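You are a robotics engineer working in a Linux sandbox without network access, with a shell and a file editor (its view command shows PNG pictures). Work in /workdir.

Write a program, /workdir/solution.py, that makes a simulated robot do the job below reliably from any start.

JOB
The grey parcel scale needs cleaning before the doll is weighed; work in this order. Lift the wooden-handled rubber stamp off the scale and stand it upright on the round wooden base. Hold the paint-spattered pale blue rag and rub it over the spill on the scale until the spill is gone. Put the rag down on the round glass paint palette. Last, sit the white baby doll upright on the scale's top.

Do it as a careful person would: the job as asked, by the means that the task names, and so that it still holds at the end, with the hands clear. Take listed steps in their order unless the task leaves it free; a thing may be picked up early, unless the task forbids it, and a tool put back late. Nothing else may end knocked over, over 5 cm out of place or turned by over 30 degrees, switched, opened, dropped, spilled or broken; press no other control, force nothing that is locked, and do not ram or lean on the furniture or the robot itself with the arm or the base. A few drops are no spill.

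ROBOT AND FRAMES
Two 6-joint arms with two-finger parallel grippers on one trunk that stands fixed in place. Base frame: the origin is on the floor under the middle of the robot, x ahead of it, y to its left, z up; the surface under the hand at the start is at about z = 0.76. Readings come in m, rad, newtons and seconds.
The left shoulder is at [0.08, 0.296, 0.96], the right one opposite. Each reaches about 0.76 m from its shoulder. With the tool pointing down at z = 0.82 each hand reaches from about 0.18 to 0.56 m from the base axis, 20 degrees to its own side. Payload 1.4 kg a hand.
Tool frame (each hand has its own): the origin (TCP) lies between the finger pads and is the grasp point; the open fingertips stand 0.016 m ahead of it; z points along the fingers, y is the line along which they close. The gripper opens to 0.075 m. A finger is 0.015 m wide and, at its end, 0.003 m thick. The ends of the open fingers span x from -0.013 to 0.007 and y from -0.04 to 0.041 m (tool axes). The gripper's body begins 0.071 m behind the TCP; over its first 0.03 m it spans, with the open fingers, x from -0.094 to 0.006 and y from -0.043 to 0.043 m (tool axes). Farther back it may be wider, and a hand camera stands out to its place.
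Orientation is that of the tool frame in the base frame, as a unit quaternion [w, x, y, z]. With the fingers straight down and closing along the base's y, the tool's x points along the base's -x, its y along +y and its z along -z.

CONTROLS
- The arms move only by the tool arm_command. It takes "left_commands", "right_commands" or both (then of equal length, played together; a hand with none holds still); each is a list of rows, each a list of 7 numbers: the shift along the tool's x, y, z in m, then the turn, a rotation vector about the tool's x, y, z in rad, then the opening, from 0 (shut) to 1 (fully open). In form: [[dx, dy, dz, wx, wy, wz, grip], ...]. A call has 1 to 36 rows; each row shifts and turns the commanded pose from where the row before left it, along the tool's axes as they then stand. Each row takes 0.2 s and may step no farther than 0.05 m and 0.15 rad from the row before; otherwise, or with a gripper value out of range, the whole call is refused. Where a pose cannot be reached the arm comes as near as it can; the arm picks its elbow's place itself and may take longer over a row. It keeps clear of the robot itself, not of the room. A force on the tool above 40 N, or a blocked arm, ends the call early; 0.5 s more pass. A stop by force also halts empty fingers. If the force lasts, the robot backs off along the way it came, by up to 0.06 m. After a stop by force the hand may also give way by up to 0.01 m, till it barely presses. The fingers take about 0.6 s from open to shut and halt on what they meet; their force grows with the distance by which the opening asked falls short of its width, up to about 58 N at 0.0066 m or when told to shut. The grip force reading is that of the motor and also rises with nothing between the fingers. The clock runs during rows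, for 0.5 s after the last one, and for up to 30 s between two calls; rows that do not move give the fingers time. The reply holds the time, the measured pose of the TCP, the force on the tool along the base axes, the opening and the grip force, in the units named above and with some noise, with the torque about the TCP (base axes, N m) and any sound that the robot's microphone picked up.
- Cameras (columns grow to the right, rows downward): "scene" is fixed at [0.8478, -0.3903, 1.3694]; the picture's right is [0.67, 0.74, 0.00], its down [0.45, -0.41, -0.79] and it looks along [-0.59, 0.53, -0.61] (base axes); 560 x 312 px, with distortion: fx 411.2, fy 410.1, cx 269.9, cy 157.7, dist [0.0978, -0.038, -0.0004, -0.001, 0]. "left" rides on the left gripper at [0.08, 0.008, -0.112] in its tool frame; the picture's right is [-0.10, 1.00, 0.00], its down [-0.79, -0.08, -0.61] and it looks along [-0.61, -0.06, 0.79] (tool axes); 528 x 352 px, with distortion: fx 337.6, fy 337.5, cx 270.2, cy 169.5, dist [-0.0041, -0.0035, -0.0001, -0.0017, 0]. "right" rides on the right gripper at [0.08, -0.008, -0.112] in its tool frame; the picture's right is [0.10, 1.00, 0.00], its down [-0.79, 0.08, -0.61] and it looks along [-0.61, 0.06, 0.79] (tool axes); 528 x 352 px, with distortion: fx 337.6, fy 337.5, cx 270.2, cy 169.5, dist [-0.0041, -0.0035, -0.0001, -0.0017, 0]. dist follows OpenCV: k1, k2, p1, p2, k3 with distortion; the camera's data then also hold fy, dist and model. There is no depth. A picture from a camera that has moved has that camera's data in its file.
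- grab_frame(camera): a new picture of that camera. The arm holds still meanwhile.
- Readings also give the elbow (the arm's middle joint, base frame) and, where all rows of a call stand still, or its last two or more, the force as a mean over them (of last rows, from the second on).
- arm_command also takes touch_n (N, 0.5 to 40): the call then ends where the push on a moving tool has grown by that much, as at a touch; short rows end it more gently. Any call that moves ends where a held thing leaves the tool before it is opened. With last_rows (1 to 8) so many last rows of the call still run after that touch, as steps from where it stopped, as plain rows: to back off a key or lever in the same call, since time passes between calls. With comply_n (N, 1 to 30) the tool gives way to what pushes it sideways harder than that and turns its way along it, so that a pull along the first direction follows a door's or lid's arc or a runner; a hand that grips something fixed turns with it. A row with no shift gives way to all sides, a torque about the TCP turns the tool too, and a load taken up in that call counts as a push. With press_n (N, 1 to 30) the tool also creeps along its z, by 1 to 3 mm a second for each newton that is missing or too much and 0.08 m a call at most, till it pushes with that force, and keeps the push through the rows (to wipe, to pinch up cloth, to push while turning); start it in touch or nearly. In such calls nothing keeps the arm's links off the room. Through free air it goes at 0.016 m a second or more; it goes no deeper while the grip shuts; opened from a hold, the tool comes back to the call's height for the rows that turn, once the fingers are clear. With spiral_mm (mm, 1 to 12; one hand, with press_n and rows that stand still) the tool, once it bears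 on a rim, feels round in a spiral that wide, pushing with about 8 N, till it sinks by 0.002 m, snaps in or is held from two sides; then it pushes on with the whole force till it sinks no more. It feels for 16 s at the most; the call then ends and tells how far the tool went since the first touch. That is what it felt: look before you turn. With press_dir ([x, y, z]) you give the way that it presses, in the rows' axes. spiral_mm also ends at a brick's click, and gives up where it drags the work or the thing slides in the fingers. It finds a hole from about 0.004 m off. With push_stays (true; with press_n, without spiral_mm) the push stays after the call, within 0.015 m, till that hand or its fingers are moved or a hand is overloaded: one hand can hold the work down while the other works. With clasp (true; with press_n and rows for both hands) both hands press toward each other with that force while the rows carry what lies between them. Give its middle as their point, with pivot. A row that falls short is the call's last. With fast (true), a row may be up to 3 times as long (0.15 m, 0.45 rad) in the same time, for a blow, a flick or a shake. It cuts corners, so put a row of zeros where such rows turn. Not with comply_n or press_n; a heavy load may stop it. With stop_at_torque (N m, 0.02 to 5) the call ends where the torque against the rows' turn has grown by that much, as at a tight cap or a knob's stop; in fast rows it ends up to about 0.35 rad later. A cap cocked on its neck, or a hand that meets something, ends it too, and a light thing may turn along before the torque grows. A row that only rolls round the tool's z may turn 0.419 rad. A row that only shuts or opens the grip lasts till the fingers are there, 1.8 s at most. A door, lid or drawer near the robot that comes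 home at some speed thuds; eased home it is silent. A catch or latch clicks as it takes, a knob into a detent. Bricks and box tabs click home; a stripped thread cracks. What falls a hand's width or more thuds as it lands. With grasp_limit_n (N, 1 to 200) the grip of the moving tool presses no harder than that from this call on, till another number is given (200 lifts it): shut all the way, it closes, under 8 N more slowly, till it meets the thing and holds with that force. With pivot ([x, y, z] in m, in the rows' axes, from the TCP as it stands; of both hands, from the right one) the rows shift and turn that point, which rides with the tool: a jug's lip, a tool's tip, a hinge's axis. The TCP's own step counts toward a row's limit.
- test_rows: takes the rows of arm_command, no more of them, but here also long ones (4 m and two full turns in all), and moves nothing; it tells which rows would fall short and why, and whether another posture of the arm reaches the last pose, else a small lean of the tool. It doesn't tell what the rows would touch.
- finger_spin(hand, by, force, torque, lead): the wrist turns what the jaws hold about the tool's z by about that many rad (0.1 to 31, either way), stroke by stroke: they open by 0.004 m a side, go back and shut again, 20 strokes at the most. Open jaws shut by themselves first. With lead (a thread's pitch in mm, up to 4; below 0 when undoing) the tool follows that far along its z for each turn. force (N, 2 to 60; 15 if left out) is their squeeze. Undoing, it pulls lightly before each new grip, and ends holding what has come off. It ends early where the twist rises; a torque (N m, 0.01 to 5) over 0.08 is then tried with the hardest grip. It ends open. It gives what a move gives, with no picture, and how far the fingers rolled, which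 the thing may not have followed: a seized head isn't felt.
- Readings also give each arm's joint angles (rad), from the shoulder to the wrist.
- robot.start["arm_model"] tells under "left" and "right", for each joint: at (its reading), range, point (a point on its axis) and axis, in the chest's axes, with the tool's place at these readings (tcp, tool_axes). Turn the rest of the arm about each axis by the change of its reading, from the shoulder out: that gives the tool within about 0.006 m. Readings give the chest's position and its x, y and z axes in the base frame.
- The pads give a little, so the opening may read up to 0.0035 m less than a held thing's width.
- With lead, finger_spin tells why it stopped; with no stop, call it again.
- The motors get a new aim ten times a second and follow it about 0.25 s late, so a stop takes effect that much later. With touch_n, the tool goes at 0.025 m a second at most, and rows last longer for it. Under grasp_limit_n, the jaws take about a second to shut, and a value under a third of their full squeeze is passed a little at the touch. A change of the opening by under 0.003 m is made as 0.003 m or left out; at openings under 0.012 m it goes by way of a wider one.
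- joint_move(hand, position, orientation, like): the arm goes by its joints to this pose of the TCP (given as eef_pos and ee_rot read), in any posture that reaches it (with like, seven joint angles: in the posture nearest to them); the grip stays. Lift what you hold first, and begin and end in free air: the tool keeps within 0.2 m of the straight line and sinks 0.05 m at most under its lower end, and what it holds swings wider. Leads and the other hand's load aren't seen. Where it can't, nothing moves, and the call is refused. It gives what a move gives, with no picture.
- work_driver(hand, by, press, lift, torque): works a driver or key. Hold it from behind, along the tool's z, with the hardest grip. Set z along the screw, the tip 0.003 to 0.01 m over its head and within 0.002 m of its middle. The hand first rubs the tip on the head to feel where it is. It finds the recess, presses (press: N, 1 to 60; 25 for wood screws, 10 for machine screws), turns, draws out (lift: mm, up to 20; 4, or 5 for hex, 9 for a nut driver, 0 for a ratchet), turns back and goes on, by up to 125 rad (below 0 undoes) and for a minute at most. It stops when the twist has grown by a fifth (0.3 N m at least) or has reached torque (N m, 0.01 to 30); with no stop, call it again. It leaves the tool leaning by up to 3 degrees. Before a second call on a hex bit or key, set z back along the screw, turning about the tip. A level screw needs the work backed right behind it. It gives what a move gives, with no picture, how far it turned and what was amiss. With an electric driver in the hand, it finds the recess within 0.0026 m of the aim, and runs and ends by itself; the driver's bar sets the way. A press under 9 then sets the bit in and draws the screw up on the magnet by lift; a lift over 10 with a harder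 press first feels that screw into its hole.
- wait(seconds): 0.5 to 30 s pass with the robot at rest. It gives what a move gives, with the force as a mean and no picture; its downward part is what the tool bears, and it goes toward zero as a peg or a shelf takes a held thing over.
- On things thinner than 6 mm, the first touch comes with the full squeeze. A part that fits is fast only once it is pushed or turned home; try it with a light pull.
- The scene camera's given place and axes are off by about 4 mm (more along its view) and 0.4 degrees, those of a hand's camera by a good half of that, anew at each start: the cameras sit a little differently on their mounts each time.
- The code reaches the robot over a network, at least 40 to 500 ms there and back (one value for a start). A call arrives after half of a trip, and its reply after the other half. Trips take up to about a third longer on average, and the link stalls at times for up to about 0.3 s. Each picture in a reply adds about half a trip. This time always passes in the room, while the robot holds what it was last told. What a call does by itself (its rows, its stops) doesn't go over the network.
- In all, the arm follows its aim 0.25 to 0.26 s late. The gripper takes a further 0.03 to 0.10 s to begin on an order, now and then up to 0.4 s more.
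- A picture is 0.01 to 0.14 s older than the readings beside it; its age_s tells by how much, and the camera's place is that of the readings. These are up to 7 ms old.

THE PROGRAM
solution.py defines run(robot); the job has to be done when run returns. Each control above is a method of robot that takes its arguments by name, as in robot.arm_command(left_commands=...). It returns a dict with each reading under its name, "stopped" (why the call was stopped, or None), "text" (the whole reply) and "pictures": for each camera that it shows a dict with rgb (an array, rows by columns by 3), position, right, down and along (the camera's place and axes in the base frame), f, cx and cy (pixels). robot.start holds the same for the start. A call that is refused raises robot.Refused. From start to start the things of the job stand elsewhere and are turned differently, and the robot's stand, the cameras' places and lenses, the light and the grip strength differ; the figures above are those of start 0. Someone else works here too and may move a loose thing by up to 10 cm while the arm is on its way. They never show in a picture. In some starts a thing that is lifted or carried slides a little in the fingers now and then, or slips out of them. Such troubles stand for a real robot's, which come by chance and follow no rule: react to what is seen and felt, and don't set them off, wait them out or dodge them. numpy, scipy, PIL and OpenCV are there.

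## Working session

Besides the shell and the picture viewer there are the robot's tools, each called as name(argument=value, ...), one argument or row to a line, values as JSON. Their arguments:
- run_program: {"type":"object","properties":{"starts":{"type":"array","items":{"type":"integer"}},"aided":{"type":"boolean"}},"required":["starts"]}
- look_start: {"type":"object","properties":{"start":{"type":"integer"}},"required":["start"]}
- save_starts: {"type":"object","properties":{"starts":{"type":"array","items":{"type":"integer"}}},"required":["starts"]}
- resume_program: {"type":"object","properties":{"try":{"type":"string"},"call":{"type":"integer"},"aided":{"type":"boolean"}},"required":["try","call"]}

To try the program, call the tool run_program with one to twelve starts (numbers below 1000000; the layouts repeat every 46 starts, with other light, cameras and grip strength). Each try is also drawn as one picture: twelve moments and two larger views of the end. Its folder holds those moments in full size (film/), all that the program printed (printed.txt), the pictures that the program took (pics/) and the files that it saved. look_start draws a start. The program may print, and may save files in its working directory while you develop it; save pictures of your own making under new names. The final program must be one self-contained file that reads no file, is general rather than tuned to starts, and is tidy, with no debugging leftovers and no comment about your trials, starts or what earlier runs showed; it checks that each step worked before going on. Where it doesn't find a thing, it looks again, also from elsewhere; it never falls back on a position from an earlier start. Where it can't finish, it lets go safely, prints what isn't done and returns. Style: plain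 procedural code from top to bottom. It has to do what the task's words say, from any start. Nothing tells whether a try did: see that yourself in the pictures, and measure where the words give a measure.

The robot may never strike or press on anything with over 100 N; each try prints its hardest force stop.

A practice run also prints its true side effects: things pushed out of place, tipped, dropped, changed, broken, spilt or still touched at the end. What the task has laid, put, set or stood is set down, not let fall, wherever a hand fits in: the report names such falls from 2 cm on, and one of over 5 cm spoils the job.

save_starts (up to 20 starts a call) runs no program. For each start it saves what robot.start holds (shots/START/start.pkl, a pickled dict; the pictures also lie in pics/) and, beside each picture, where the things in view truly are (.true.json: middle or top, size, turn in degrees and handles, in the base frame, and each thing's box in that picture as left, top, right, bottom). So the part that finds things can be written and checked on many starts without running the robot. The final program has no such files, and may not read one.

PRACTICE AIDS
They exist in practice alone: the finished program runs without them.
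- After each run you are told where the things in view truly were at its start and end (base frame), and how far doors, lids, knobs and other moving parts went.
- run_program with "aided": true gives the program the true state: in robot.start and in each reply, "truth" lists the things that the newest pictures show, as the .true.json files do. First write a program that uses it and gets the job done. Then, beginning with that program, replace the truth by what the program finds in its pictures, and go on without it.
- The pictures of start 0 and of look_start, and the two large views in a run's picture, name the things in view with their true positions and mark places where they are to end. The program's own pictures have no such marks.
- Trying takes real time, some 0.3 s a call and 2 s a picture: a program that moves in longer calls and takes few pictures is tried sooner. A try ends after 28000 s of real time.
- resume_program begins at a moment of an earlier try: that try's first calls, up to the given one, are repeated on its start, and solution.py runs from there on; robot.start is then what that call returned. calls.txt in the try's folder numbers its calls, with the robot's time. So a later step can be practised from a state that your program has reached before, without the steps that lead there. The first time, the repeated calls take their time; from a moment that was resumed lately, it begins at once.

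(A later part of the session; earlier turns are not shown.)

```bash
cd /workdir; cat dev/c_vision.py
```

```text
# ---------------------------------------------------------------- pictures

def project(view, points):
    local = (points - view["eye"]) @ view["axes"]
    return local[..., :2] / np.maximum(local[..., 2:], 0.02) * view["focal"] + view["centre"]


def sample(image, pixels):
    """Image values at these pixels; zero outside the picture."""
    rows = pixels.reshape(-1, pixels.shape[-2], 2).astype(np.float32)
    values = [cv2.remap(image, rows[first:first + 30000], None, cv2.INTER_LINEAR)
              for first in range(0, len(rows), 30000)]
    return np.concatenate(values).reshape(pixels.shape[:-1] + image.shape[2:])


def grid(middle, half, step):
    """Points of a level square round `middle`; x grows with the first index, y with the second."""
    offsets = np.arange(-round(half / step), round(half / step) + 1) * step
    return np.asarray(middle)[:3] + np.stack(np.meshgrid(offsets, offsets, [0.0], indexing="ij"), -1)[:, :, 0]


def tilted(view, tilt):
    """The view with its camera tipped about the TCP, by angles about the picture's level axes."""
    right = at_height(view["axes"][:, 0], 0.0)
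    spin = turn((tilt[0] * right + tilt[1] * np.cross(UP, right)) / np.linalg.norm(right))
    return {**view, "axes": spin @ view["axes"], "eye": view["tcp"] + spin @ (view["eye"] - view["tcp"]),
            "tipped": spin @ view["tipped"]}


def hide(view, points):
    """Mark what lies behind the hull of these points as not in sight."""
    hull = cv2.convexHull(np.clip(project(view, points), -3000, 3000).astype(np.int32))
    cv2.fillConvexPoly(view["clear"], hull, 0.0)
    cv2.polylines(view["clear"], [hull], True, 0.0, 16)


def hide_gripper(view, hand):
    point, axes = pose(hand)
    gap = now[hand + "_opening"] / 2
    finger = np.array([(0.007, 0, 0.014), (0.007, 0.003, 0.014), (0.007, 0.007, -0.012), (0.007, 0.025, -0.05),
                       (0.007, 0.025, -0.07), (-0.012, 0, 0.012), (-0.08, 0, -0.07), (0.007, 0, -0.07)])
    for side in (-1, 1):
        hide(view, point + (finger + (0, gap, 0)) * (1, side, 1) @ axes.T)
    body = np.array([(x, y, -0.068) for x in (-0.094, 0.007) for y in (-0.08, 0.08)])
    hide(view, point + body @ axes.T)
    if hand in held:
        hide(view, point + load_points(held[hand]))


def look(camera):
    """Take a picture.  Its colours become (light, warmth, green) in logs, the table's being zero."""
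    picture = robot.grab_frame(camera=camera)["pictures"][camera]
    focal = np.array([picture["f"], picture.get("fy", picture["f"])])
    centre = np.array([picture["cx"], picture["cy"]])
    lens = np.array([[focal[0], 0, centre[0]], [0, focal[1], centre[1]], [0, 0, 1]])
    distortion = np.array(picture.get("dist", [0.0] * 5))
    rgb = cv2.undistort(picture["rgb"].astype(np.float32), lens, distortion)
    inside = cv2.undistort(np.ones(rgb.shape[:2], np.float32), lens, distortion) > 0.99
    left, _, right = np.linalg.svd(np.array([picture["right"], picture["down"], picture["along"]]).T)
    view = {"axes": left @ right, "eye": np.array(picture["position"]), "focal": focal, "centre": centre,
            "clear": inside.astype(np.float32), "tcp": np.array(picture["position"]), "tipped": np.eye(3),
            "hand": None}
    if camera in HANDS:
        (read_point, read_axes), (point, axes) = read_pose(camera), pose(camera)
        spin = axes @ read_axes.T
        view.update(axes=spin @ view["axes"], eye=point + spin @ (view["eye"] - read_point), tcp=point, hand=camera)
        hide_gripper(view, camera)
    logs = np.log(cv2.GaussianBlur(rgb, (0, 0), 0.8) + 3.0)
    colour = logs @ np.array([[1 / 3, 1, -0.5], [1 / 3, 0, 1], [1 / 3, -1, -0.5]], np.float32)
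    tints.setdefault(camera, []).append(table_colour(colour[view["clear"] > 0]))
    view["colour"] = colour - np.float32([tints[camera][-1][0], *np.median(tints[camera], axis=0)[1:]])
    return view


def table_colour(colours):
    """The commonest colour among the lighter ones."""
    colours = colours[::7]
    middle = np.median(colours[colours[:, 0] > np.median(colours[:, 0])], axis=0)
    for _ in range(5):
        weights = np.exp(-0.5 * (((colours - middle) / (0.25, 0.06, 0.06)) ** 2).sum(1)) + 1e-12
        middle = np.average(colours, axis=0, weights=weights)
    return middle


def slopes(colour, blur):
    smooth = cv2.GaussianBlur(colour, (0, 0), blur)
    return cv2.Sobel(smooth, -1, 1, 0) * (blur / 8), cv2.Sobel(smooth, -1, 0, 1) * (blur / 8)


def edges(colour, clear, blur):
    """Edge field: its length is near 1 on a clear edge, its angle twice that of the edge's normal."""
    across, down = slopes(colour, blur)
    around = np.ones((2 * round(1.2 * blur) + 1,) * 2)
    steepest = cv2.dilate((across ** 2 + down ** 2).sum(2), around)
    weight = (cv2.erode(clear, around) > 0.9) / (steepest + FAINT_EDGE ** 2)
    field = np.dstack([(across ** 2 - down ** 2).sum(2), 2 * (across * down).sum(2)]) * weight[..., None]
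    return (field - 0.7 * cv2.GaussianBlur(field, (0, 0), 4 * blur)).astype(np.float32)


def doubled(directions):
    """Unit vectors at twice the angle of these."""
    a, b = directions[..., 0], directions[..., 1]
    return np.stack([a * a - b * b, 2 * a * b], -1) / (a * a + b * b + 1e-12)[..., None]


def likeness(name, colour):
    """How well colours suit a thing, from 0 to 1."""
    light, warmth, green = np.moveaxis(colour, -1, 0)
    if name == "doll":
        return ramp(abs(warmth + 0.07), 0.13, 0.06) * ramp(abs(green), 0.08, 0.04) * ramp(light, -2.0, -1.4)
    if name == "base":
        return ramp(warmth, 0.08, 0.18) * ramp(abs(green - 0.06), 0.2, 0.12) * ramp(light, -1.4, -0.9)
    wood = ramp(warmth, 0.2, 0.4) * ramp(abs(green - 0.07), 0.35, 0.2) * ramp(light, -3.2, -2.6)
    if name == "stamp":
        return wood
    if name == "scale":
        return np.maximum(wood, ramp(warmth, -0.01, -0.05) * ramp(light, -1.1, -0.7))
    return np.maximum(ramp(warmth, -0.03, -0.09) * ramp(light, -1.1, -0.7), ramp(abs(green), 0.15, 0.3))


# ---------------------------------------------------------------- finding things in a picture

def rounded_outline(half_x, half_y, corner, step, middle=(0.0, 0.0)):
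    """Points round a level rectangle with round corners, and their outward normals."""
    points, normals = [], []
    for quarter, (depth, width) in enumerate([(half_x, half_y), (half_y, half_x)] * 2):
        spin, inner = turn([0, 0, quarter * np.pi / 2]), np.array([depth - corner, width - corner, 0])
        sides, bends = round(2 * inner[1] / step), round(corner * np.pi / 2 / step)
        for k in range(sides):
            points.append(spin @ (depth, inner[1] * ((2 * k + 1) / sides - 1), 0))
            normals.append(spin[:, 0])
        for k in range(bends):
            normal = heading((k + 0.5) / bends * np.pi / 2)
            points.append(spin @ (inner + corner * normal))
            normals.append(spin @ normal)
    return np.stack([np.array(points) + (*middle, 0), np.array(normals)])


OUTLINES = {
    "scale": np.hstack([rounded_outline(*SCALE_HALF, 0.018, 0.008),
                        rounded_outline(0.012, 0.030, 0.0, 0.006, DISPLAY),
                        rounded_outline(0.009, 0.009, 0.009, 0.005, BUTTON)]),
    "base": rounded_outline(*[RADII["base"]] * 3, 0.006),
    "palette": rounded_outline(*[RADII["palette"]] * 3, 0.008),
    "rag": rounded_outline(*[RADII["rag"]] * 2, 0.0, 0.008),
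}


def ball_outline(name, middles, eye):
    """Points round the visible rim of knobs or heads, their outward normals, and which are free of the neck."""
    rays = middles - eye
    distance = np.linalg.norm(rays, axis=-1, keepdims=True)
    first = np.cross(rays, UP) + (1e-6, 0, 0)
    first /= np.linalg.norm(first, axis=-1, keepdims=True)
    angles = np.linspace(0, 2 * np.pi, 40, endpoint=False)[:, None]
    normals = np.cos(angles) * first[..., None, :] + np.sin(angles) * np.cross(rays / distance, first)[..., None, :]
    radius = BALLS[name] / np.sqrt(np.maximum(1 - (BALLS[name] / distance) ** 2, 0.1))
    return middles[..., None, :] + normals * radius[..., None], normals, normals[..., 2] > -NECKS[name]


def outline(name, place, eye):
    if name in BALLS:
        return ball_outline(name, place[:3], eye)
    points, normals = OUTLINES[name] @ turn([0, 0, place[3]]).T
    if name == "base" and eye is not None:      # on the near side, the outline is that of its foot
        points = points - np.outer(1 + normals @ at_height(eye - place[:3], 0) / flat(eye - place[:3]), 0.006 * UP)
    return points + place[:3], normals, np.ones(len(points), bool)


def peaks(scores, count, apart):
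    """Indices of the highest scores that are some cells apart."""
    scores, found = scores.copy(), []
    for _ in range(count):
        row, column = np.unravel_index(scores.argmax(), scores.shape)
        found.append((row, column))
        cv2.circle(scores, (int(column), int(row)), apart, -1.0, -1)
    return found


@functools.cache
def template(name, yaw):
    """A flat thing from above, in cells: two layers for its outline and one for its colour."""
    points, normals, _ = outline(name, np.array([0, 0, 0, yaw]), None)
    margin = int(flat(OUTLINES[name][0]).max() / CELL) + 6
    layers = np.zeros((2 * margin + 1, 2 * margin + 1, 3), np.float32)
    cells = np.round(points[:, 1::-1] / CELL).astype(np.int32) + margin
    layers[cells[:, 1], cells[:, 0], :2] = doubled(normals[:, 1::-1]) / len(points)
    inside = cv2.fillConvexPoly(np.zeros(layers.shape[:2]), cv2.convexHull(cells), 1.0)
    around = cv2.dilate(inside, cv2.getStructuringElement(cv2.MORPH_ELLIPSE, (11, 11))) - inside
    layers[..., 2] = 0.6 * inside / inside.sum() - 0.3 * around / around.sum()
    return layers


def flat_guesses(view, name, middle, half):
    """Scores and places (x, y, z, yaw) where a top view looks most like a flat thing."""
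    margin = len(template(name, 0.0)) // 2
    cells = grid(at_height(middle, TOPS[name]), half + margin * CELL, CELL)
    pixels = project(view, cells)
    colour, clear = sample(cv2.blur(view["colour"], (3, 3)), pixels), sample(view["clear"], pixels)
    layers = np.dstack([1.5 * cv2.GaussianBlur(edges(colour, clear, 0.8), (0, 0), 0.9),
                        (likeness(name, colour) - 0.5) * clear]).astype(np.float32)
    yaws = np.arange(0, SYMMETRY.get(name, 0.01), 0.08)
    scores = np.array([cv2.matchTemplate(layers, template(name, yaw), cv2.TM_CCORR) for yaw in yaws])
    if name == "scale":                         # its display more likely faces the robot
        scores += 0.02 * np.cos(yaws)[:, None, None] - 0.02
    best, turns, cells = scores.max(0), scores.argmax(0), cells[margin:-margin, margin:-margin]
    return [(best[at], np.append(cells[at], yaws[turns[at]])) for at in peaks(best, 3, margin // 2)]


def ball_guesses(view, name, middle, half):
    """Scores and places where the picture looks most like a knob or a head."""
    level = grid(at_height(middle, STANDS[name]), half, BALLS[name] / 7)
    level += floor(level)[..., None] * UP
    filled = likeness(name, view["colour"]) * view["clear"]
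    guesses = []
    for lift in (-0.008, 0.0, 0.008) if view["hand"] else (0.0,):
        cells = level + lift * UP
        middles = project(view, cells)
        likely = sample(cv2.blur(filled, (15, 15)), middles) > 0.25
        if not likely.any():
            continue
        points, _, free = ball_outline(name, cells[likely], view["eye"])
        pixels = project(view, points)
        outward = pixels - middles[likely][:, None]
        field = edges(view["colour"], view["clear"], max(1.0, np.percentile(flat(outward), 75) / 14))
        evidence = (sample(field, pixels) * doubled(outward)).sum(-1)
        scores = np.zeros(likely.shape)
        scores[likely] = (evidence * free).sum(-1) / free.sum(-1) * sample(filled, pixels - 0.3 * outward).mean(-1)
        guesses += [(scores[at], np.append(cells[at], 0.0)) for at in peaks(scores, 3, 7)]
    return guesses


def rim(view, name, place):
    """A thing's outline in the picture: pixels, their normals, and which of them count."""
    points, normals, free = outline(name, place, view["eye"])
    along = np.cross(normals, points - view["eye"] if name in BALLS else UP)
    pixels = project(view, points)
    tangents = project(view, points + 1e-3 * along) - pixels
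    return pixels, tangents[:, ::-1] * (1, -1) / (flat(tangents)[:, None] + 1e-12), free


def leeway(view, name, place):
    """How many pixels a first guess of the outline may be off."""
    return 0.25 * BALLS.get(name, 0.028) * view["focal"][0] / np.linalg.norm(place[:3] - view["eye"])


def fit_outline(view, name, place, tilt=(0.0, 0.0), loose=0.002):
    """Pull a thing's outline onto the picture's edges, while the camera may tip by about `loose`.

    Returns the thing's place and the camera's tilt."""
    state = np.array([*place, *tilt])
    usual = np.array([place[2], place[3], 0, 0])
    spread = np.array([0.005 + 0.2 * loose if view["hand"] else 0.001, 1.0, loose, loose])
    smooth = cv2.GaussianBlur(view["colour"], (0, 0), 0.8)
    span, steps = leeway(view, name, place), np.linspace(-1, 1, 41)
    for reach in (span, 0.6 * span, 0.35 * span, 0.25 * span):
        pixels, normals, free = rim(tilted(view, state[4:]), name, state[:4])
        lines = pixels[:, None] + max(reach, 2.0) * steps[:, None] * normals[:, None]
        change = sample(smooth, lines + normals[:, None]) - sample(smooth, lines - normals[:, None])
        pull = np.linalg.norm(change, axis=-1) * (1 - 0.5 * steps ** 2)
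        targets = lines[np.arange(len(lines)), pull.argmax(1)]
        weights = ramp(pull.max(1), 0.0, 0.06) * free * (sample(view["clear"], lines).min(1) > 0.9)
        weights *= np.sqrt(TRUST[name] / len(weights))

        def misses(state):
            pixels = rim(tilted(view, state[4:]), name, state[:4])[0]
            off = ((pixels - targets) * normals).sum(1) / (0.4 + 0.08 * span)
            return np.append(weights * off / (1 + off ** 2) ** 0.25, (state[2:] - usual) / spread)

        state = least_squares(misses, state, x_scale=0.01, max_nfev=8).x
    return state[:4], state[4:]


def rating(view, name, place):
    """From 0 to 1: how well the outline lies on edges and encloses the thing's colours."""
    pixels, normals, free = rim(view, name, place)
    seen = free & (sample(view["clear"], pixels) > 0.9)
    if seen.sum() < 0.25 * free.sum():
        return 0.0
    blur = max(1.0, leeway(view, name, place) / 5)
    sharp = (sample(edges(view["colour"], view["clear"], blur), pixels) * doubled(normals)).sum(-1)
    lines = pixels + np.multiply.outer((-0.7 * blur, 0, 0.7 * blur), normals)
    across, down = (sample(slope, lines) for slope in slopes(view["colour"], blur))
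    square = ((across * normals[:, :1] + down * normals[:, 1:]) ** 2).sum(-1)
    askew = ((across * normals[:, 1:] - down * normals[:, :1]) ** 2).sum(-1)
    aligned = (square / (square + 4 * askew + 0.36 * FAINT_EDGE ** 2)).max(0)
    middle = project(view, place[:3])
    within = middle + np.multiply.outer((0.3, 0.6, 0.85), pixels - middle)
    clear = sample(view["clear"], within)
    filling = (likeness(name, sample(view["colour"], within)) * clear).sum() / (clear.sum() + 1)
    return (0.83 * (aligned - 0.4) + 0.8 * sharp)[seen].sum() / (seen.sum() + 0.05 * free.sum()) * ramp(filling, 0, 0.7)


def overlaps(name, place):
    """Whether a flat thing at this place would lie on one that is surer to be told."""
    order = list(RADII)
    return name in RADII and any(flat(place - things[other]) < 0.75 * (RADII[name] + RADII[other])
                                 for other in order[:order.index(name)] if other in things)


def bare_glass(cells, colour):
    """Which cells of a top view show the palette itself."""
    if "palette" not in things:
        return np.zeros(cells.shape[:-1], bool)
    return (flat(cells - things["palette"][:3]) < RADII["palette"] + 0.012) & (colour[..., 1] < -0.05)


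def locate_heap(view, middle):
    """The place of the crumpled rag close to `middle`, a patch full of folds with a few red spatters; or None."""
    cells = grid(at_height(middle, TABLE + 0.025), 0.15, CELL)
    pixels = project(view, cells)
    colour = sample(cv2.blur(view["colour"], (3, 3)), pixels)
    clear = (cv2.erode(sample(view["clear"], pixels), np.ones((5, 5))) > 0.9).astype(np.float32)
    across, down = slopes(colour, 0.8)
    glass = cv2.morphologyEx(bare_glass(cells, colour).astype(np.uint8), cv2.MORPH_CLOSE, np.ones((7, 7)))
    folds = ramp(np.sqrt((across ** 2 + down ** 2).sum(2)), 0.003, 0.008) * clear * (1 - 0.6 * glass)
    red = ramp(cv2.blur((colour[..., 2] < -0.15) * clear, (35, 35)), 0, 0.004)
    scores = cv2.GaussianBlur(folds, (0, 0), 9) / np.maximum(cv2.GaussianBlur(clear, (0, 0), 9), 0.6)
    scores = scores * (0.7 + 0.3 * red) - 0.3 * (flat(cells - middle[:3]) / 0.1) ** 2
    best = peaks(scores, 1, 1)[0]
    return np.append(at_height(cells[best], TOPS["rag"]), 0.0) if scores[best] > 0.55 else None


def locate(view, name, middle, half=0.13, expected=True, needed=GOOD):
    """A thing's place as a picture shows it round `middle`, where it may be `expected`; or None.

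    A camera that isn't calibrated yet may be tipped by several degrees; the view is put right."""
    unsure = view["hand"] is not None and view["hand"] not in bias
    leaning = held.get(view["hand"]) in BALLS
    loose = 0.08 if unsure else 0.06 if leaning else 0.01 if view["hand"] and name == "scale" else 0.002
    guess = ball_guesses if name in BALLS else flat_guesses
    guesses = [(score, place, (pitch, 0.0)) for pitch in (np.radians([-6, -3, 0, 3, 6]) if unsure else [0.0])
               for score, place in guess(tilted(view, (pitch, 0.0)), name, middle, half) if not overlaps(name, place)]
    if expected and name in BALLS:
        guesses += [(score, place, (0.0, 0.0)) for score, place in guess(view, name, middle, 0.012)[::3]]
    guesses.sort(key=lambda g: -g[0] - 0.15 * expected * ramp(flat(g[1][:2] - middle[:2]), 0.04, 0.02))
    best, result = needed[name], None
    for score, place, tilt in guesses[:5]:
        place, tilt = fit_outline(view, name, place, tilt, loose)
        merit = (rating(tilted(view, tilt), name, place) + 0.5 * score
                 + 0.2 * expected * ramp(flat(place[:2] - middle[:2]), 0.04, 0.02))
        if merit > best:
            best, result = merit, (place, tilt)
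    if result is None:
        return None
    view.update(tilted(view, result[1]))
    return result[0]


def spot(view, name, middle=None, half=0.13, beyond=0.0, needed=GOOD):
    """Look for a thing round `middle` or else round its last place; note where it is, if `beyond` that place."""
    place = locate(view, name, things[name] if middle is None else middle, half, middle is None, needed)
    if place is not None and (not beyond or flat(place - things[name]) > beyond):
        things[name] = place
    return place is not None


def stains(view):
    """Points of the scale's top, in its own axes, that this picture shows stained."""
    cells = grid(PAN, 0.078, 0.0015)
    pixels = project(view, on_scale(cells))
    colour = sample(cv2.GaussianBlur(view["colour"], (0, 0), 1.0), pixels)
    seen = (sample(view["clear"], pixels) > 0.9) & (abs(cells[..., 1]) < 0.074)
    if not seen.any():
        return cells[seen]
    clean = np.percentile(colour[seen], 35, axis=0)
    over = colour - clean
    return cells[seen & (over[..., 1] > 0.07 + 0.3 * ramp(over[..., 0], 0.1, 0.4))]
```

```bash
cd /workdir; cat dev/d_job.py
```

```text
# ---------------------------------------------------------------- looking for things

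def look_at(hand, point, aside=0.0, back=0.0):
    """A picture from above, with the point before the fingers or `aside` of them."""
    distance = flat(point[:3] - pivot[hand])
    angle = bearing(hand, point) + aside / max(distance, 0.25)
    reach = max(0.15, np.interp(distance, (0.22, 0.40, 0.65), (0.15, 0.32, 0.43)) - back)
    axes = attitude(angle, np.interp(distance, (0.40, 0.65), (0.0, 0.33)))
    while reach < 0.25 and not feasible(hand, [(polar(hand, reach, angle, 0.975), axes)]):
        reach += 0.025
    if hand not in held:
        grip[hand] = 1.0
    travel(hand, polar(hand, reach, angle, 0.975), axes)
    return look(hand)


def confirm(name, hand):
    """Look at a thing's last place, and follow it if it has moved.  Returns the picture that shows it."""
    for _ in range(3):
        last = things[name]
        view = look_at(hand, last)
        if not spot(view, name):
            return None
        if flat(things[name] - last) < 0.04:
            return view
    return None


def find(name, hand):
    """Get a close picture of a thing: at its last place, or else after a search over the table."""
    view = confirm(name, hand) if name in things else None
    side = np.sign(pivot[hand][1])
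    places = [polar(hand, distance, side * angle, TABLE) for distance, angles in
              ((0.22, (0.4, -0.1, -0.55)), (0.34, (0.5, 0.0, -0.5, -0.95)), (0.52, (0.25, -0.2, -0.6, -1.0)))
              for angle in angles]
    start = things.get(name, polar(hand, 0.4, -0.4 * side, TABLE))[:3]
    for place in sorted(places, key=lambda place: flat(place - start)):
        if view:
            break
        if spot(look_at(hand, place), name, place, 0.27):
            view = confirm(name, hand)
    if not view:
        things.pop(name, None)
    return view


def calibrate(hand):
    """Learn from the scale's outline how far the hand is turned and shifted against its readings."""
    known = things.get("scale")
    view = find("scale", hand)
    if not view:
        return False
    (point, axes), place, swing = pose(hand), things["scale"], 0.0
    if known is None or flat(place - known) > 0.04:
        known = place
    elif np.cos(known[3] - place[3]) > np.cos(0.18):
        swing = known[3] - place[3]
    things["scale"] = np.array([known[0], known[1], TOPS["scale"], place[3] + swing])
    spin = turn([0, 0, swing])
    bias[hand] = axes.T @ spin @ view["tipped"] @ axes, things["scale"][:3] - point - spin @ (place[:3] - point)
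    return True


def has_moved(name):
    """Whether the scene camera sees that a thing has left its noted place, which then follows."""
    last, limit = (overview[name], 0.02) if name in overview else (things[name], 0.035)
    place = locate(look("scene"), name, last, needed=FAIR)
    if place is None:
        return False
    overview[name], skew = place, things[name] - last
    if flat(place - last) < limit or flat(place - things[name]) < min(flat(skew), 0.03):
        return False
    things[name] = np.append((place + skew if flat(skew) < 0.03 else place)[:2], things[name][2:])
    return True


# ---------------------------------------------------------------- standing the stamp and the doll somewhere

def seat(target):
    """The point of a target that a thing is to stand on."""
    return at_height(on_scale(PAN) if target == "scale" else things[target], TOPS[target])


def plan_carry(hand, name, target):
    """A lean and tool axes that suit both the grasp and the target, so that the thing stays upright."""
    ball, goal = things[name][:3], seat(target) + STANDS[name] * UP
    for margin, lean in itertools.product(MARGINS, LEANS):
        if choose_axes(hand, name, [goal, goal + 0.035 * UP], [lean], 0.06, [margin]) is not None:
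            axes = choose_axes(hand, name, [ball, ball + 0.04 * UP], [lean], 0.09, [margin])
            if axes is not None:
                return lean, axes
    return None, None


def grasp(hand, name, axes):
    """Steer the open fingers round the knob or head by the hand's camera, and shut them."""
    grip[hand] = 1.0
    for back, tolerance in ((0.095, 0.02), (0.05, 0.006), (-0.002, 0.0035)):
        short = axes @ (PAD_X, 0.0, back)
        for _ in range(3):
            aim = things[name][:3] - short
            if pose(hand)[0][2] > TRAVEL_HEIGHT - 0.012 and flat(aim - pose(hand)[0]) > 0.06:
                arrived = travel(hand, aim, axes)
            else:
                arrived = move(hand, aim, axes, step=0.015, within=0.8 * tolerance)
            seen = arrived and spot(look(hand), name)
            off = np.linalg.norm(things[name][:3] - short - pose(hand)[0])
            if not arrived or off > 0.035 or (back > 0 and not seen):
                return False
            if off < tolerance:
                break
    set_grip(hand, 0.0, grasp_limit_n=30)
    if fills_grip(hand, name):
        held[hand] = name
    return hand in held


def let_go(hand):
    """Open the fingers and draw them back along their length."""
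    held.pop(hand, None)
    set_grip(hand, 1.0)
    point, axes = pose(hand)
    if point[2] < 0.9:
        move(hand, point - 0.07 * axes[:, 2] + 0.005 * UP, step=0.02)


def set_down(hand):
    """Lower the held stamp or doll till it stands, and let go."""
    name, point = held[hand], pose(hand)[0]
    standing = floor(point) + STANDS[name]
    if point[2] > standing + 0.035 and not move(hand, at_height(point, standing + 0.025), step=0.015):
        return
    feel_down(hand, TABLE + STANDS[name] - 0.02)
    if hand in held:
        things[name] = np.append(pose(hand)[0], 0.0)
        nudge(hand, 0.007 * UP)
        let_go(hand)


def carry_to(hand, point, axes, within=None):
    """Take the held thing to a pose, low over the table and round or over what is in its way."""
    name, (start, start_axes) = held[hand], pose(hand)
    outward = heading(bearing(hand, (start + point) / 2))
    routes = [path_through(hand, [(point, axes)], 0.02)]
    for shift in (0.05 * outward, -0.05 * outward, 0.1 * outward, -0.1 * outward, 0.12 * UP):
        routes.append(path_through(hand, [(start + shift, start_axes), (point + shift, axes), (point, axes)], 0.02))
    risks = [sum(max(0.012 - room(hand, name, [p]), 0.0) for p in route) for route in routes]
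    if not play(hand, rows_through(hand, routes[np.argmin(risks)])):
        return False
    return within is None or move(hand, point, axes, within=within)


def look_past_load(hand, target, lean, height):
    """Find a target anew with the stamp or the doll in the hand, which hides the picture's middle."""
    name, goal = held[hand], seat(target)
    distance, angle = flat(goal - pivot[hand]), bearing(hand, goal)
    side = 1 if bearing(hand, pose(hand)[0]) > angle else -1
    for z, way, (back, aside) in itertools.product((height, 0.99), (side, -side), OUTLOOKS[name]):
        turned = angle + way * aside / distance
        stop = polar(hand, distance - back, turned, z), attitude(turned, lean)
        if suits(hand, name, [stop], 0.01):
            if not carry_to(hand, *stop):
                return False
            seen = spot(look(hand), target, beyond=0.045 if target in overview else 0.03)
            if has_moved(target) or seen:
                return True
    return False


def carry_over(hand, target, lean, offset):
    """Bring the held thing over its target.  `offset` is by how much the arm, so leaning, has to aim past."""
    name, point = held[hand], pose(hand)[0]
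    height = TOPS["scale"] + 0.022 + STANDS[name]
    lifted = np.array([max(point[0], SLAB_FRONT + LOADS[name][-1][0] + 0.02), point[1], height])
    if not move(hand, lifted, step=0.012, within=0.005):
        return False
    for _ in range(3):
        if not look_past_load(hand, target, lean, height):
            return False
        swing = bearing(hand, seat(target)) - bearing(hand, point)
        goal = at_height(seat(target) + turn([0, 0, swing]) @ offset, height)
        axes = choose_axes(hand, name, [goal, goal - 0.025 * UP], [lean], 0.04)
        if axes is None:
            axes = choose_axes(hand, name, [goal, goal - 0.025 * UP], [lean + 0.06, lean + 0.12], 0.04)
        if axes is None or not carry_to(hand, goal, axes, within=0.004):
            return False
        if not has_moved(target):
            return True
    return False


def stands_on(hand, name, target, tolerance):
    """Whether the hand's camera sees the knob or head at its standing height over the target's middle."""
    view = find(target, hand)
    return bool(view) and spot(view, name, seat(target), 0.06) and flat(things[name][:3] - seat(target)) < tolerance


def stand_on(hand, name, target, tolerance):
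    """Stand the stamp or the doll upright on its target."""
    for _ in range(6):
        if not (find(target, hand) and find(name, hand)):
            return False
        seen = things[name][:3]
        lean, axes = plan_carry(hand, name, target)
        if axes is None:
            return False
        if not grasp(hand, name, axes):
            let_go(hand)
            continue
        origin = pose(hand)
        offset = (origin[0] - seen) * (flat(origin[0] - seen) < 0.03)
        if not carry_over(hand, target, lean, offset) and hand in held:
            carry_to(hand, at_height(origin[0], pose(hand)[0][2]), origin[1], within=0.005)
        if hand in held:
            set_down(hand)
        if hand not in held and stands_on(hand, name, target, tolerance):
            return True
        if hand in held:
            return False
    return False


# ---------------------------------------------------------------- the rag

def find_heap(hand):
    """Look for the crumpled rag where the fingers left it, from several sides if need be."""
    for aside, back in ((0.0, 0.0), (0.07, 0.06), (-0.07, 0.06), (0.0, -0.06)):
        view = look_at(hand, things["rag"], aside, back)
        heap = locate_heap(view, things["rag"])
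        if heap is not None:
            things["rag"] = heap
            return view
    return None


def take_rag(hand):
    """Pinch the rag at its middle and lift it."""
    for _ in range(5):
        lies_flat = "rag" not in crumpled or not find_heap(hand)
        if lies_flat and not find("rag", hand):
            return False
        rag = things["rag"]
        surface = floor(rag[:3])
        axes = choose_axes(hand, "rag", [at_height(rag, surface + 0.015), at_height(rag, 0.92)])
        if axes is None:
            return False
        grip[hand] = 0.8
        travel(hand, at_height(rag, surface + 0.1), axes)
        if lies_flat and not (spot(look(hand), "rag") and flat(things["rag"] - rag) < 0.03):
            continue
        above = at_height(things["rag"], surface + (0.04 if lies_flat else 0.055))
        if not move(hand, above, axes, within=0.005) or (lies_flat and has_moved("rag")):
            continue
        feel_down(hand, surface - 0.01, force=14 if lies_flat else 10)
        level_fingers(hand)
        set_grip(hand, 0.0, grasp_limit_n=200)
        crumpled.add("rag")
        if fills_grip(hand, "rag"):
            held[hand] = "rag"
            move(hand, at_height(pose(hand)[0], TRAVEL_HEIGHT), within=0.012)
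        if hand in held:
            return True
        let_go(hand)
    return False


def look_past_rag(hand, target):
    """Find a target anew with the rag in the hand, which hides the picture's middle."""
    for aside, back in ((0.16, 0.05), (-0.16, 0.05), (0.24, 0.1), (0.05, 0.2)):
        view = look_at(hand, things[target], aside, back)
        if hand not in held:
            return False
        if spot(view, target, beyond=0.025):
            return True
    return False


def inspect_scale(hand):
    """The stained points of the scale's top, or None.  Two pictures, as glare hides a part in each."""
    view = find("scale", hand)
    if not view:
        return None
    points = [stains(view)]
    view = look_at(hand, on_scale(PAN), back=0.1)
    if spot(view, "scale"):
        points.append(stains(view))
    park(hand)
    return np.vstack(points)


def strokes(points, along, margin):
    """Turning points of a zigzag over these points of the scale's top; `along` is 0 or 1, for x or y."""
    points = np.clip(points, PAN - RUB_HALF, PAN + RUB_HALF)
    across = points[:, 1 - along]
    low, high = np.clip([across.min() - margin, across.max() + margin], *(PAN[1 - along] + (-RUB_HALF, RUB_HALF)))
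    corners = []
    for count, line in enumerate(np.linspace(low, high, int((high - low) / 0.012) + 2)):
        near = points[abs(across - line) <= abs(across - line).min() + 0.012, along]
        half = max(np.ptp(near) / 2 + 0.012, 0.04) * (-1) ** count
        for end in (near.min() + near.max()) / 2 + np.array([half, -half]):
            corners.append((line, end, 0.0) if along else (end, line, 0.0))
    return np.clip(corners, PAN - RUB_HALF, PAN + RUB_HALF)


def rub(hand, zigzag):
    """Rub the held rag over the scale's top, from one of these points to the next.  Returns whether it did."""
    if not look_past_rag(hand, "scale"):
        return False
    corners = on_scale(zigzag)
    for name in BALLS.keys() & things.keys():
        away = (corners - things[name][:3]) * (1, 1, 0)
        corners += away * np.maximum((BALLS[name] + 0.072) / flat(away) - 1, 0.0)[:, None]
    middle = corners.mean(0)
    axes = choose_axes(hand, "rag", [middle + 0.15 * UP, *(corners + 0.015 * UP)])
    if axes is None or not travel(hand, middle + 0.045 * UP, axes, within=0.005) or has_moved("scale"):
        return False
    if not feel_down(hand, TOPS["scale"], force=4):
        return False
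    height = pose(hand)[0][2]
    poses = path_through(hand, [(at_height(point, height), axes) for point in [*corners, middle]], 0.015)
    return play(hand, rows_through(hand, poses), press_n=3, press_dir=[float(v) for v in -read_pose(hand)[1][2]])


def wipe_scale(hand, other):
    """Rub the spill with the rag in one hand, till the other hand's camera sees none of it."""
    if not take_rag(hand):
        return False
    waiting, rubs = pose(hand), 0               # over the rag's old place, where the table is free
    for _ in range(12):
        if hand not in held and not take_rag(hand):
            return False
        if not travel(hand, *waiting):
            continue
        points = inspect_scale(other)
        if points is None:
            return False
        specks = 0 if rubs < 3 else 8 if rubs < 6 else 80      # what outlasts many rubs is noise in the picture
        if rubs and len(points) <= specks:
            return True
        points = points if len(points) else grid(PAN, 0.04, 0.04).reshape(-1, 3)
        rubs += rub(hand, strokes(points, 1 - rubs % 2, 0.02 if rubs else 0.006))
    return False


def lies_on_palette(hand):
    """Whether the hand's camera sees the rag on the palette's middle."""
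    view = find_heap(hand)
    return bool(view) and spot(view, "palette", needed=FAIR) and flat(things["rag"] - things["palette"]) < 0.05


def lay_rag(hand):
    """Lower the rag onto the palette and let go of it."""
    for _ in range(5):
        if hand not in held and not take_rag(hand):
            return False
        if not look_past_rag(hand, "palette"):
            continue
        palette = things["palette"][:3]
        axes = choose_axes(hand, "rag", [palette + 0.03 * UP, palette + 0.15 * UP])
        if axes is None:
            return False
        if not travel(hand, palette + 0.14 * UP, axes, within=0.005) or has_moved("palette"):
            continue
        if move(hand, palette + 0.035 * UP, axes, step=0.015, within=0.005):
            things["rag"] = np.append(palette, 0.0)
            let_go(hand)
            if lies_on_palette(hand):
                return True
    return False


# ---------------------------------------------------------------- the job

def prepare():
    """Take a first look over the table and calibrate both hands."""
    for hand in HANDS:
        park(hand)
    view = look("scene")
    for name in ("scale", "base", "palette", "rag", "doll"):
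        spot(view, name, np.array([0.42, 0.05, TABLE]), 0.42)
    overview.update(things)
    if not (calibrate("left") and find("palette", "left") and park("left") and calibrate("right")):
        return False
    things["stamp"] = np.append(on_scale(PAN) + STANDS["stamp"] * UP, 0.0)
    return bool(find("doll", "right"))


def clear_hand(hand):
    """Put down what the hand still holds, and take it away."""
    if held.get(hand) == "rag":
        point = pose(hand)[0]
        move(hand, at_height(point, floor(point) + 0.04), step=0.02)
        let_go(hand)
    elif hand in held:
        set_down(hand)
    return park(hand)


def attempt(step, *arguments):
    """Whether a step works; it doesn't if the robot refuses one of its calls."""
    try:
        return step(*arguments)
    except robot.Refused as refusal:
        print("The robot refused a call:", refusal)
        return False


def run(the_robot):
    global robot
    robot = the_robot
    for record in (now, held, bias, tints, things, overview, crumpled):
        record.clear()
    now.update(robot.start)
    for hand in HANDS:
        grip[hand] = 1.0
        pivot[hand] = at_height(robot.start["arm_model"][hand]["point"][0], now["chest position"][2])

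    steps = [("find the things", prepare),
             ("stand the stamp on the wooden base", lambda: stand_on("right", "stamp", "base", 0.025)),
             ("wipe the spill off the scale", lambda: park("right") and wipe_scale("left", "right")),
             ("put the rag on the palette", lambda: lay_rag("left")),
             ("sit the doll on the scale", lambda: park("left") and stand_on("right", "doll", "scale", 0.035))]
    while steps and attempt(steps[0][1]):
        print("Done:", steps.pop(0)[0])
    for task, _ in steps:
        print("Not done:", task)
    for hand in HANDS:
        attempt(clear_hand, hand)
```

```bash
cd /workdir; cat dev/b_motion.py; cat dev/z_log.py dev/build.sh dev/off.py dev/ed.py dev/pick.py dev/mont.py
```

```text
# ---------------------------------------------------------------- geometry

def turn(vector):
    return Rotation.from_rotvec(vector).as_matrix()


def flat(vector):
    return np.linalg.norm(np.asarray(vector)[..., :2], axis=-1)


def ramp(value, zero, one):
    return np.clip((value - zero) / (one - zero), 0.0, 1.0)


def at_height(point, z):
    return np.array([point[0], point[1], z])


def heading(angle):
    return np.array([np.cos(angle), np.sin(angle), 0.0])


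def attitude(yaw, lean):
    """Tool axes: fingers down, then leaning toward the heading yaw."""
    return turn([0, 0, yaw]) @ turn([0, -lean, 0]) @ np.diag([-1.0, 1.0, -1.0])


def bearing(hand, point):
    """Heading of a point as seen from the arm's first axis."""
    return np.arctan2(point[1] - pivot[hand][1], point[0] - pivot[hand][0])


def polar(hand, distance, angle, z):
    return at_height(pivot[hand] + distance * heading(angle), z)


def on_scale(points):
    """From the scale's axes to the base frame."""
    return things["scale"][:3] + points @ turn([0, 0, things["scale"][3]]).T


def floor(points):
    """Height of the surface under these points."""
    height = np.full(points.shape[:-1], TABLE)
    if "scale" in things:
        local = (points - things["scale"][:3]) @ turn([0, 0, things["scale"][3]])
        height = np.where((abs(local[..., :2]) < SCALE_HALF).all(-1), TOPS["scale"], height)
    if "base" in things:
        height = np.where(flat(points - things["base"][:3]) < RADII["base"], TOPS["base"], height)
    return height


def load_points(name):
    return np.array([at_height(radius * heading(k * np.pi / 6), z) for radius, z in LOADS[name] for k in range(12)])


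# ---------------------------------------------------------------- moving the arms

def read_pose(hand):
    w, x, y, z = now[hand + "_ee_rot"]
    return np.array(now[hand + "_eef_pos"]), Rotation.from_quat([x, y, z, w]).as_matrix()


def pose(hand):
    """The tool's pose, freed of the error that its camera has shown."""
    (point, axes), (spin, shift) = read_pose(hand), bias.get(hand, (np.eye(3), 0.0))
    return point + shift, axes @ spin


def as_read(hand, point, axes):
    spin, shift = bias.get(hand, (np.eye(3), 0.0))
    return point - shift, axes @ spin.T


def path(hand, start, end, step=0.03):
    """Poses from start to end, in an arc round the arm's first axis."""
    (p0, axes0), (p1, axes1) = start, end
    a0, a1 = bearing(hand, p0), bearing(hand, p1)
    r0, r1 = flat(p0 - pivot[hand]), flat(p1 - pivot[hand])
    twist = Rotation.from_matrix(axes0.T @ turn([0, 0, a0 - a1]) @ axes1).as_rotvec()
    length = np.linalg.norm([r1 - r0, (a1 - a0) * max(r0, r1), p1[2] - p0[2]])
    count = int(max(length / step, (np.linalg.norm(twist) + abs(a1 - a0)) / 0.13)) + 1
    return [(polar(hand, r0 + t * (r1 - r0), a0 + t * (a1 - a0), p0[2] + t * (p1[2] - p0[2])),
             turn([0, 0, t * (a1 - a0)]) @ axes0 @ turn(t * twist)) for t in np.arange(1, count + 1) / count]


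def path_through(hand, stops, step=0.03):
    return [p for start, end in zip([pose(hand)] + stops, stops) for p in path(hand, start, end, step)]


def rows_through(hand, poses):
    poses = [as_read(hand, *p) for p in poses]
    rows = []
    for (p0, axes0), (p1, axes1) in zip([read_pose(hand)] + poses, poses):
        spin = Rotation.from_matrix(axes0.T @ axes1).as_rotvec()
        rows.append([float(v) for v in (*axes0.T @ (p1 - p0), *spin, grip[hand])])
    return rows


def fills_grip(hand, name):
    """Whether the shut fingers stand as far apart as they do with this thing between them."""
    narrowest, widest = GRIPS[name]
    return narrowest < now[hand + "_opening"] < widest


def has_lost(hand):
    """Whether a thing has left the fingers; it is then noted as being under them."""
    if hand not in held or fills_grip(hand, held[hand]):
        return False
    name = held.pop(hand)
    things[name] = np.append(at_height(pose(hand)[0], things[name][2]), 0.0)
    return True


def play(hand, rows, **options):
    """Run rows.  Returns whether they ran to their end without anything leaving the fingers."""
    for first in range(0, len(rows), 36):
        if has_lost(hand):
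            return False
        now.update(robot.arm_command(**{hand + "_commands": rows[first:first + 36]}, **options))
        stopped = now["stopped"]
        if stopped and hand in held:
            now.update(robot.wait(seconds=1.5))         # emptied fingers take this long to shut
        if has_lost(hand) or stopped:
            return False
    return True


def move(hand, point, axes=None, step=0.03, within=None):
    """Move the tool; with `within`, make up for the soft joints till it is that near."""
    goal = (np.array(point[:3]), pose(hand)[1] if axes is None else axes)
    for _ in range(4):
        if not play(hand, rows_through(hand, path_through(hand, [goal], step))):
            return False
        if within is None or not within < np.linalg.norm(pose(hand)[0] - goal[0]) < 0.04:
            break
    return True


def nudge(hand, shift):
    """Shift the commanded pose by a small vector of the base frame."""
    return play(hand, [[float(v) for v in (*read_pose(hand)[1].T @ shift, 0, 0, 0, grip[hand])]])


def set_grip(hand, opening, **options):
    grip[hand] = opening
    play(hand, [[0, 0, 0, 0, 0, 0, opening]], **options)


def travel(hand, point, axes, within=None):
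    """Go to a pose by way of the height at which the hand clears everything."""
    if pose(hand)[0][2] < TRAVEL_HEIGHT - 0.012:
        if not move(hand, at_height(pose(hand)[0], TRAVEL_HEIGHT), within=0.012):
            return False
    if point[2] < TRAVEL_HEIGHT - 0.012 and not move(hand, at_height(point, TRAVEL_HEIGHT), axes, step=0.04):
        return False
    return move(hand, point, axes, step=0.04, within=within)


def park(hand):
    """Take the hand up and out to its own side."""
    side = 0.7 * np.sign(pivot[hand][1])
    point = polar(hand, 0.22, side, 0.98)
    return np.linalg.norm(pose(hand)[0] - point) < 0.03 or travel(hand, point, attitude(side, 0.0))


def feel_down(hand, lowest, force=6.0):
    """Lower the tool in small steps till it stands still and presses with `force`.

    Friction in the joints shows both as force and as short stalls, so both signs are needed.
    Returns whether the tool met something above `lowest`."""
    if not nudge(hand, -0.01 * UP):
        return False
    heights = [pose(hand)[0][2]]
    while heights[-1] > lowest and nudge(hand, -0.003 * UP):
        heights.append(pose(hand)[0][2])
        stalled = np.sum(np.array(heights) < heights[-1] + 0.0025) - 1
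        push = now[hand + "_wrist_force"][2]
        if stalled >= force / 1.2 or (stalled >= 2 and push > force) or push > force + 8:
            return True
    return False


def level_fingers(hand):
    """Roll the open hand off the fingertip that it bears on, till the other one bears too."""
    last = 0.0
    for _ in range(6):
        torque = read_pose(hand)[1][:, 0] @ now[hand + "_wrist_torque"]
        if abs(torque) < 0.15 or torque * last < 0:
            return
        play(hand, [[0, 0, 0.0007, 0.025 if torque > 0 else -0.025, 0, 0, grip[hand]]])
        last = torque


# ---------------------------------------------------------------- choosing how to hold the hand

def hand_points(opening):
    """Points on the outside of the gripper and its camera, in tool axes."""
    points = [(x, y, z) for x in (-0.094, -0.044, 0.006) for y in (-0.045, 0, 0.045) for z in (-0.071, -0.1)]
    points += [(x, y, z) for x in (0.06, 0.1) for y in (-0.03, 0, 0.03) for z in (-0.095, -0.135)]
    points += [(0.03, 0, -0.12), (-0.01, 0, -0.17), (0.0, 0, -0.24)]
    finger = [(0, 0.003, 0.016), (0, 0.008, -0.015), (0, 0.025, -0.05), (-0.05, 0.012, -0.035)]
    return np.array(points + [(x, side * (y + opening / 2), z) for x, y, z in finger for side in (-1, 1)])


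def room(hand, name, poses):
    """Least room of a hand at work on one thing: to the slab, the other tall things and the end of its reach."""
    shape = hand_points(now[hand + "_opening"] if hand in held else 0.075)
    points = np.vstack([point + shape @ axes.T for point, axes in poses]
                       + [point + load_points(name) for point, _ in poses if held.get(hand) in BALLS])
    wrists = np.array([point + axes @ WRIST - pivot[hand] for point, axes in (as_read(hand, *p) for p in poses)])
    gaps = [REACH - np.hypot(flat(wrists) - 0.02, wrists[:, 2]),
            np.maximum(points[:, 0] - SLAB_FRONT, points[:, 2] - SLAB_TOP)]
    for other in BALLS.keys() & things.keys() - {name}:
        ball, radius, foot = things[other][:3], BALLS[other], LOADS[other][-1][0]
        for wide, top in ((radius + 0.004, radius + 0.003), (foot, -0.03)):
            gaps.append(np.maximum(flat(points - ball) - wide, points[:, 2] - ball[2] - top))
    return np.concatenate(gaps).min()


def feasible(hand, poses):
    """Whether the arm, coming from above, gets to these poses."""
    angle = bearing(hand, poses[0][0])
    entry = (polar(hand, 0.3, angle, TRAVEL_HEIGHT), attitude(angle, 0.2))
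    return "short" not in robot.test_rows(**{hand + "_commands": rows_through(hand, [entry] + poses)})["text"]


def suits(hand, name, poses, margin):
    return room(hand, name, poses) > margin and feasible(hand, poses)


def choose_axes(hand, name, points, leans=LEANS, back=0.0, margins=MARGINS):
    """The first tool axes that suit these points and a spot `back` behind the first of them, or None."""
    for margin, lean, twist in itertools.product(margins, leans, TWISTS):
        axes = attitude(bearing(hand, points[0]) + twist, lean)
        if suits(hand, name, [(point, axes) for point in [points[0] - back * axes[:, 2], *points]], margin):
            return axes
    return None


import pickle, time, traceback
SHOTS=[]; LAST={}; DEPTH=[0]
def log(*a): open('log.txt','a').write(f"{now.get('clock',0):6.1f} "+' '*DEPTH[0]+' '.join(map(str,a))+'\n')
TN=dict(scale='parcel scale',base='display base',palette='glass lid palette',rag='paint rag',stamp='rubber stamp',doll='doll head')
def _true(name):
    t=LAST.get((TN[name],False))
    return None if t is None else np.array(t['handles'][0] if name in BALLS else t['centre'])
def _track(r):
    for t in r.get('truth') or []:
        k=(t['name'],'top' in t)
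        if k in LAST and not k[1] and t['name'] in('rubber stamp','display base','paint rag','glass lid palette','baby doll','parcel scale','moss bag'):
            o,c=np.array(LAST[k]['centre']),np.array(t['centre'])
            if np.linalg.norm(o-c)>0.004 and not any(h in t['name'] for h in held.values()): log('MOVED',t['name'],o,'->',c,t.get('yaw'),t.get('tilt'))
        LAST[k]=t
def _fmt(a):
    if isinstance(a,np.ndarray): return str(a.round(3).tolist()) if a.size<=4 else f'<{a.shape}>'
    if isinstance(a,dict): return 'view'
    if isinstance(a,(float,np.floating)): return f'{a:.3f}'
    if isinstance(a,(tuple,list)): return '('+','.join(map(_fmt,a))+')' if len(a)<4 else '[..]'
    return str(a)
STACK=[]
def _wrap(fn):
    f=globals()[fn]
    def g(*a,**k):
        log('>',fn,*map(_fmt,a)); DEPTH[0]+=1; STACK.append(fn)
        try: r=f(*a,**k)
        finally: DEPTH[0]-=1; STACK.pop()
        extra=''
        if a and isinstance(a[0],str) and a[0] in HANDS: h=a[0]; extra=f"tcp {_fmt(pose(h)[0])} op {now[h+'_opening']} {now[h+'_finger_force']} Fz {now[h+'_wrist_force'][2]}"
        if fn=='calibrate' and r: extra=f"bias {np.degrees(Rotation.from_matrix(bias[h][0]).as_rotvec()).round(1)} {_fmt(bias[h][1])}"
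        if fn in('carry_over','set_down','grasp'): extra+=' '+' '.join(f"{n}:{LAST[n,False]['centre']} tilt {LAST[n,False].get('tilt')}" for n in('rubber stamp','baby doll') if (n,False) in LAST)
        log('<',fn,_fmt(r),extra); return r
    globals()[fn]=g
for _f in WRAP:
    if _f in globals(): _wrap(_f)
_play=play
def play(hand,rows,**o):
    was=held.get(hand); ok=_play(hand,rows,**o)
    if not ok: log('STOP',hand,was,held.get(hand),STOPS[-1:],_fmt(pose(hand)[0]),now[hand+'_opening'])
    return ok
_look=look
def look(c):
    v=_look(c); v['index']=len(SHOTS)-1; return v
_locate=locate; _rating=rating; RATES=[]
def rating(v,n,p):
    r=_rating(v,n,p); RATES.append((round(float(r),2),p)); return r
def locate(v,name,middle,*a,**k):
    RATES.clear(); t0=time.time(); p=_locate(v,name,middle,*a,**k); T=_true(name); ok=p is not None; last=things.get(name)
    mine=[r for r,q in RATES if ok and q is p]; other=[r for r,q in RATES if not ok or flat(q-p)>0.02]
    log('spot' if ok else 'MISS',name,f"#{v['index']}",v['hand'] or 'scene',_fmt(p) if ok else '','r',mine or [0],'other',max(other,default=None),'shift',None if last is None or not ok else (1e3*(p-last)[:3]).round().astype(int),'err',None if T is None or not ok else (1e3*(p[:3]-T)).round().astype(int),f'{time.time()-t0:.1f}s')
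    return p
STOPS=[]
class Spy:
    def __init__(s,r): s.r=r; s.start=r.start; s.Refused=r.Refused
    def __getattr__(s,k): return getattr(s.r,k)
    def arm_command(s,**k):
        r=s.r.arm_command(**k); _track(r)
        if r['stopped']: STOPS.append(r['stopped'])
        snd=[l for l in r['text'].split('\n') if 'sound' in l.lower() or 'heard' in l.lower()]
        if snd: log('SOUND',snd)
        return r
    def grab_frame(s,camera):
        r=s.r.grab_frame(camera=camera); _track(r)
        SHOTS.append(dict(cam=camera,tag='/'.join(STACK[-2:]),pic=r['pictures'][camera],truth=list(LAST.values()),r={k:v for k,v in now.items() if k not in('pictures','truth','arm_model')},bias=dict(bias),held=dict(held),things=dict(things),crumpled=set(crumpled),tints={k:list(v) for k,v in tints.items()}))
        return r
_run=run
def run(r):
    SHOTS.clear(); LAST.clear(); _track(r.start)
    try: _run(Spy(r))
    except Exception: log(traceback.format_exc()); raise
    finally: log('END'); pickle.dump(SHOTS,open('shots.pkl','wb'))
#!/bin/bash
cd /workdir/dev
cat a_head.py b_motion.py c_vision.py d_job.py > clean.py
if [ "$1" = clean ]; then cp clean.py ../solution.py; else
(cat clean.py; echo; echo "WRAP='calibrate find grasp plan_carry carry_over look_past_load set_down stands_on stand_on take_rag look_past_rag inspect_scale rub lay_rag lies_on_palette has_moved feel_down level_fingers pinch raise_fallen plan_raise'.split()"; cat z_log.py; [ -n "$1" ] && cat $1) > ../solution.py; fi
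python -m py_compile ../solution.py && wc -l clean.py
import pickle,glob,sys,time
from mont import *
exec(open('/workdir/dev/clean.py').read())
pivot.update(left=np.array([0.06,0.3,0.96]),right=np.array([0.06,-0.3,0.96]))
TN=dict(scale='parcel scale',base='display base',palette='glass lid palette',rag='paint rag',stamp='rubber stamp',doll='doll head')
def shots(run): return pickle.load(open(f'/workdir/runs/{run}/shots.pkl','rb'))
class Fake:
    def grab_frame(s,camera): return {'pictures':{camera:s.pic}}
robot=Fake()
def state(s):
    for d,k in ((now,'r'),(bias,'bias'),(held,'held'),(things,'things')): d.clear(); d.update(s[k])
    for h in bias:
        if np.ndim(bias[h][1])==0: bias[h]=(bias[h][0],bias[h][1]*UP)
    crumpled.clear(); crumpled.update(set(s.get('handled',s.get('crumpled',())))&{'rag'})
    tints.clear(); tints.update({k:list(v) for k,v in s['tints'].items()})
def view_of(s):
    state(s); robot.pic=s['pic']; return look(s['cam'])
def true(s,name):
    for t in s['truth']:
        if t['name']==TN[name] and 'top' not in t: return np.array(t['handles'][0] if name in BALLS else t['centre'])
def br(im):
    m=np.percentile(im,97); return np.clip(im*(max(1,200/m)),0,255).astype(np.uint8)
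def sub(f,a,b):
    s=open(f).read(); assert s.count(a)==1,(f,a,s.count(a)); open(f,'w').write(s.replace(a,b))
def between(f,a,b,new):
    s=open(f).read(); i=s.index(a); j=s.index(b,i) if b else len(s); open(f,'w').write(s[:i]+new+s[j:])
A,B,C,D,Z='a_head.py','b_motion.py','c_vision.py','d_job.py','z_log.py'
exec(open('/workdir/dev/off.py').read())
cols=int(sys.argv[1]); sc=float(sys.argv[2]); ims=[];labs=[]
for a in sys.argv[3:]:
    run,idx=a.split(':'); S=shots(run.replace('_','_start'))
    for i in idx.split(','): ims.append(S[int(i)]['pic']['rgb']); labs.append(f"{run} {i} {S[int(i)]['tag']}")
save('/workdir/dev/m2.png',montage(ims,cols,sc,labs))
import sys, pickle, numpy as np, cv2
def montage(imgs, cols, scale=1.0, labels=None):
    ims=[cv2.resize(i,None,fx=scale,fy=scale,interpolation=cv2.INTER_CUBIC if scale>1 else cv2.INTER_AREA) for i in imgs]
    h=max(i.shape[0] for i in ims); w=max(i.shape[1] for i in ims)
    rows=(len(ims)+cols-1)//cols
    out=np.zeros((rows*h,cols*w,3),np.uint8)
    for k,i in enumerate(ims):
        i=i.copy()
        if labels: cv2.putText(i,str(labels[k]),(4,16),0,0.55,(255,255,0),2)
        out[k//cols*h:k//cols*h+i.shape[0],k%cols*w:k%cols*w+i.shape[1]]=i
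    return out
def save(p,rgb): cv2.imwrite(p,rgb[...,::-1])
def load(s): return pickle.load(open(f'/workdir/shots/{s}/start.pkl','rb'))
if __name__=='__main__':
    cam=sys.argv[1]; ss=[int(a) for a in sys.argv[3:]]
    save(sys.argv[2],montage([load(s)['pictures'][cam]['rgb'] for s in ss],3,1,ss))
```

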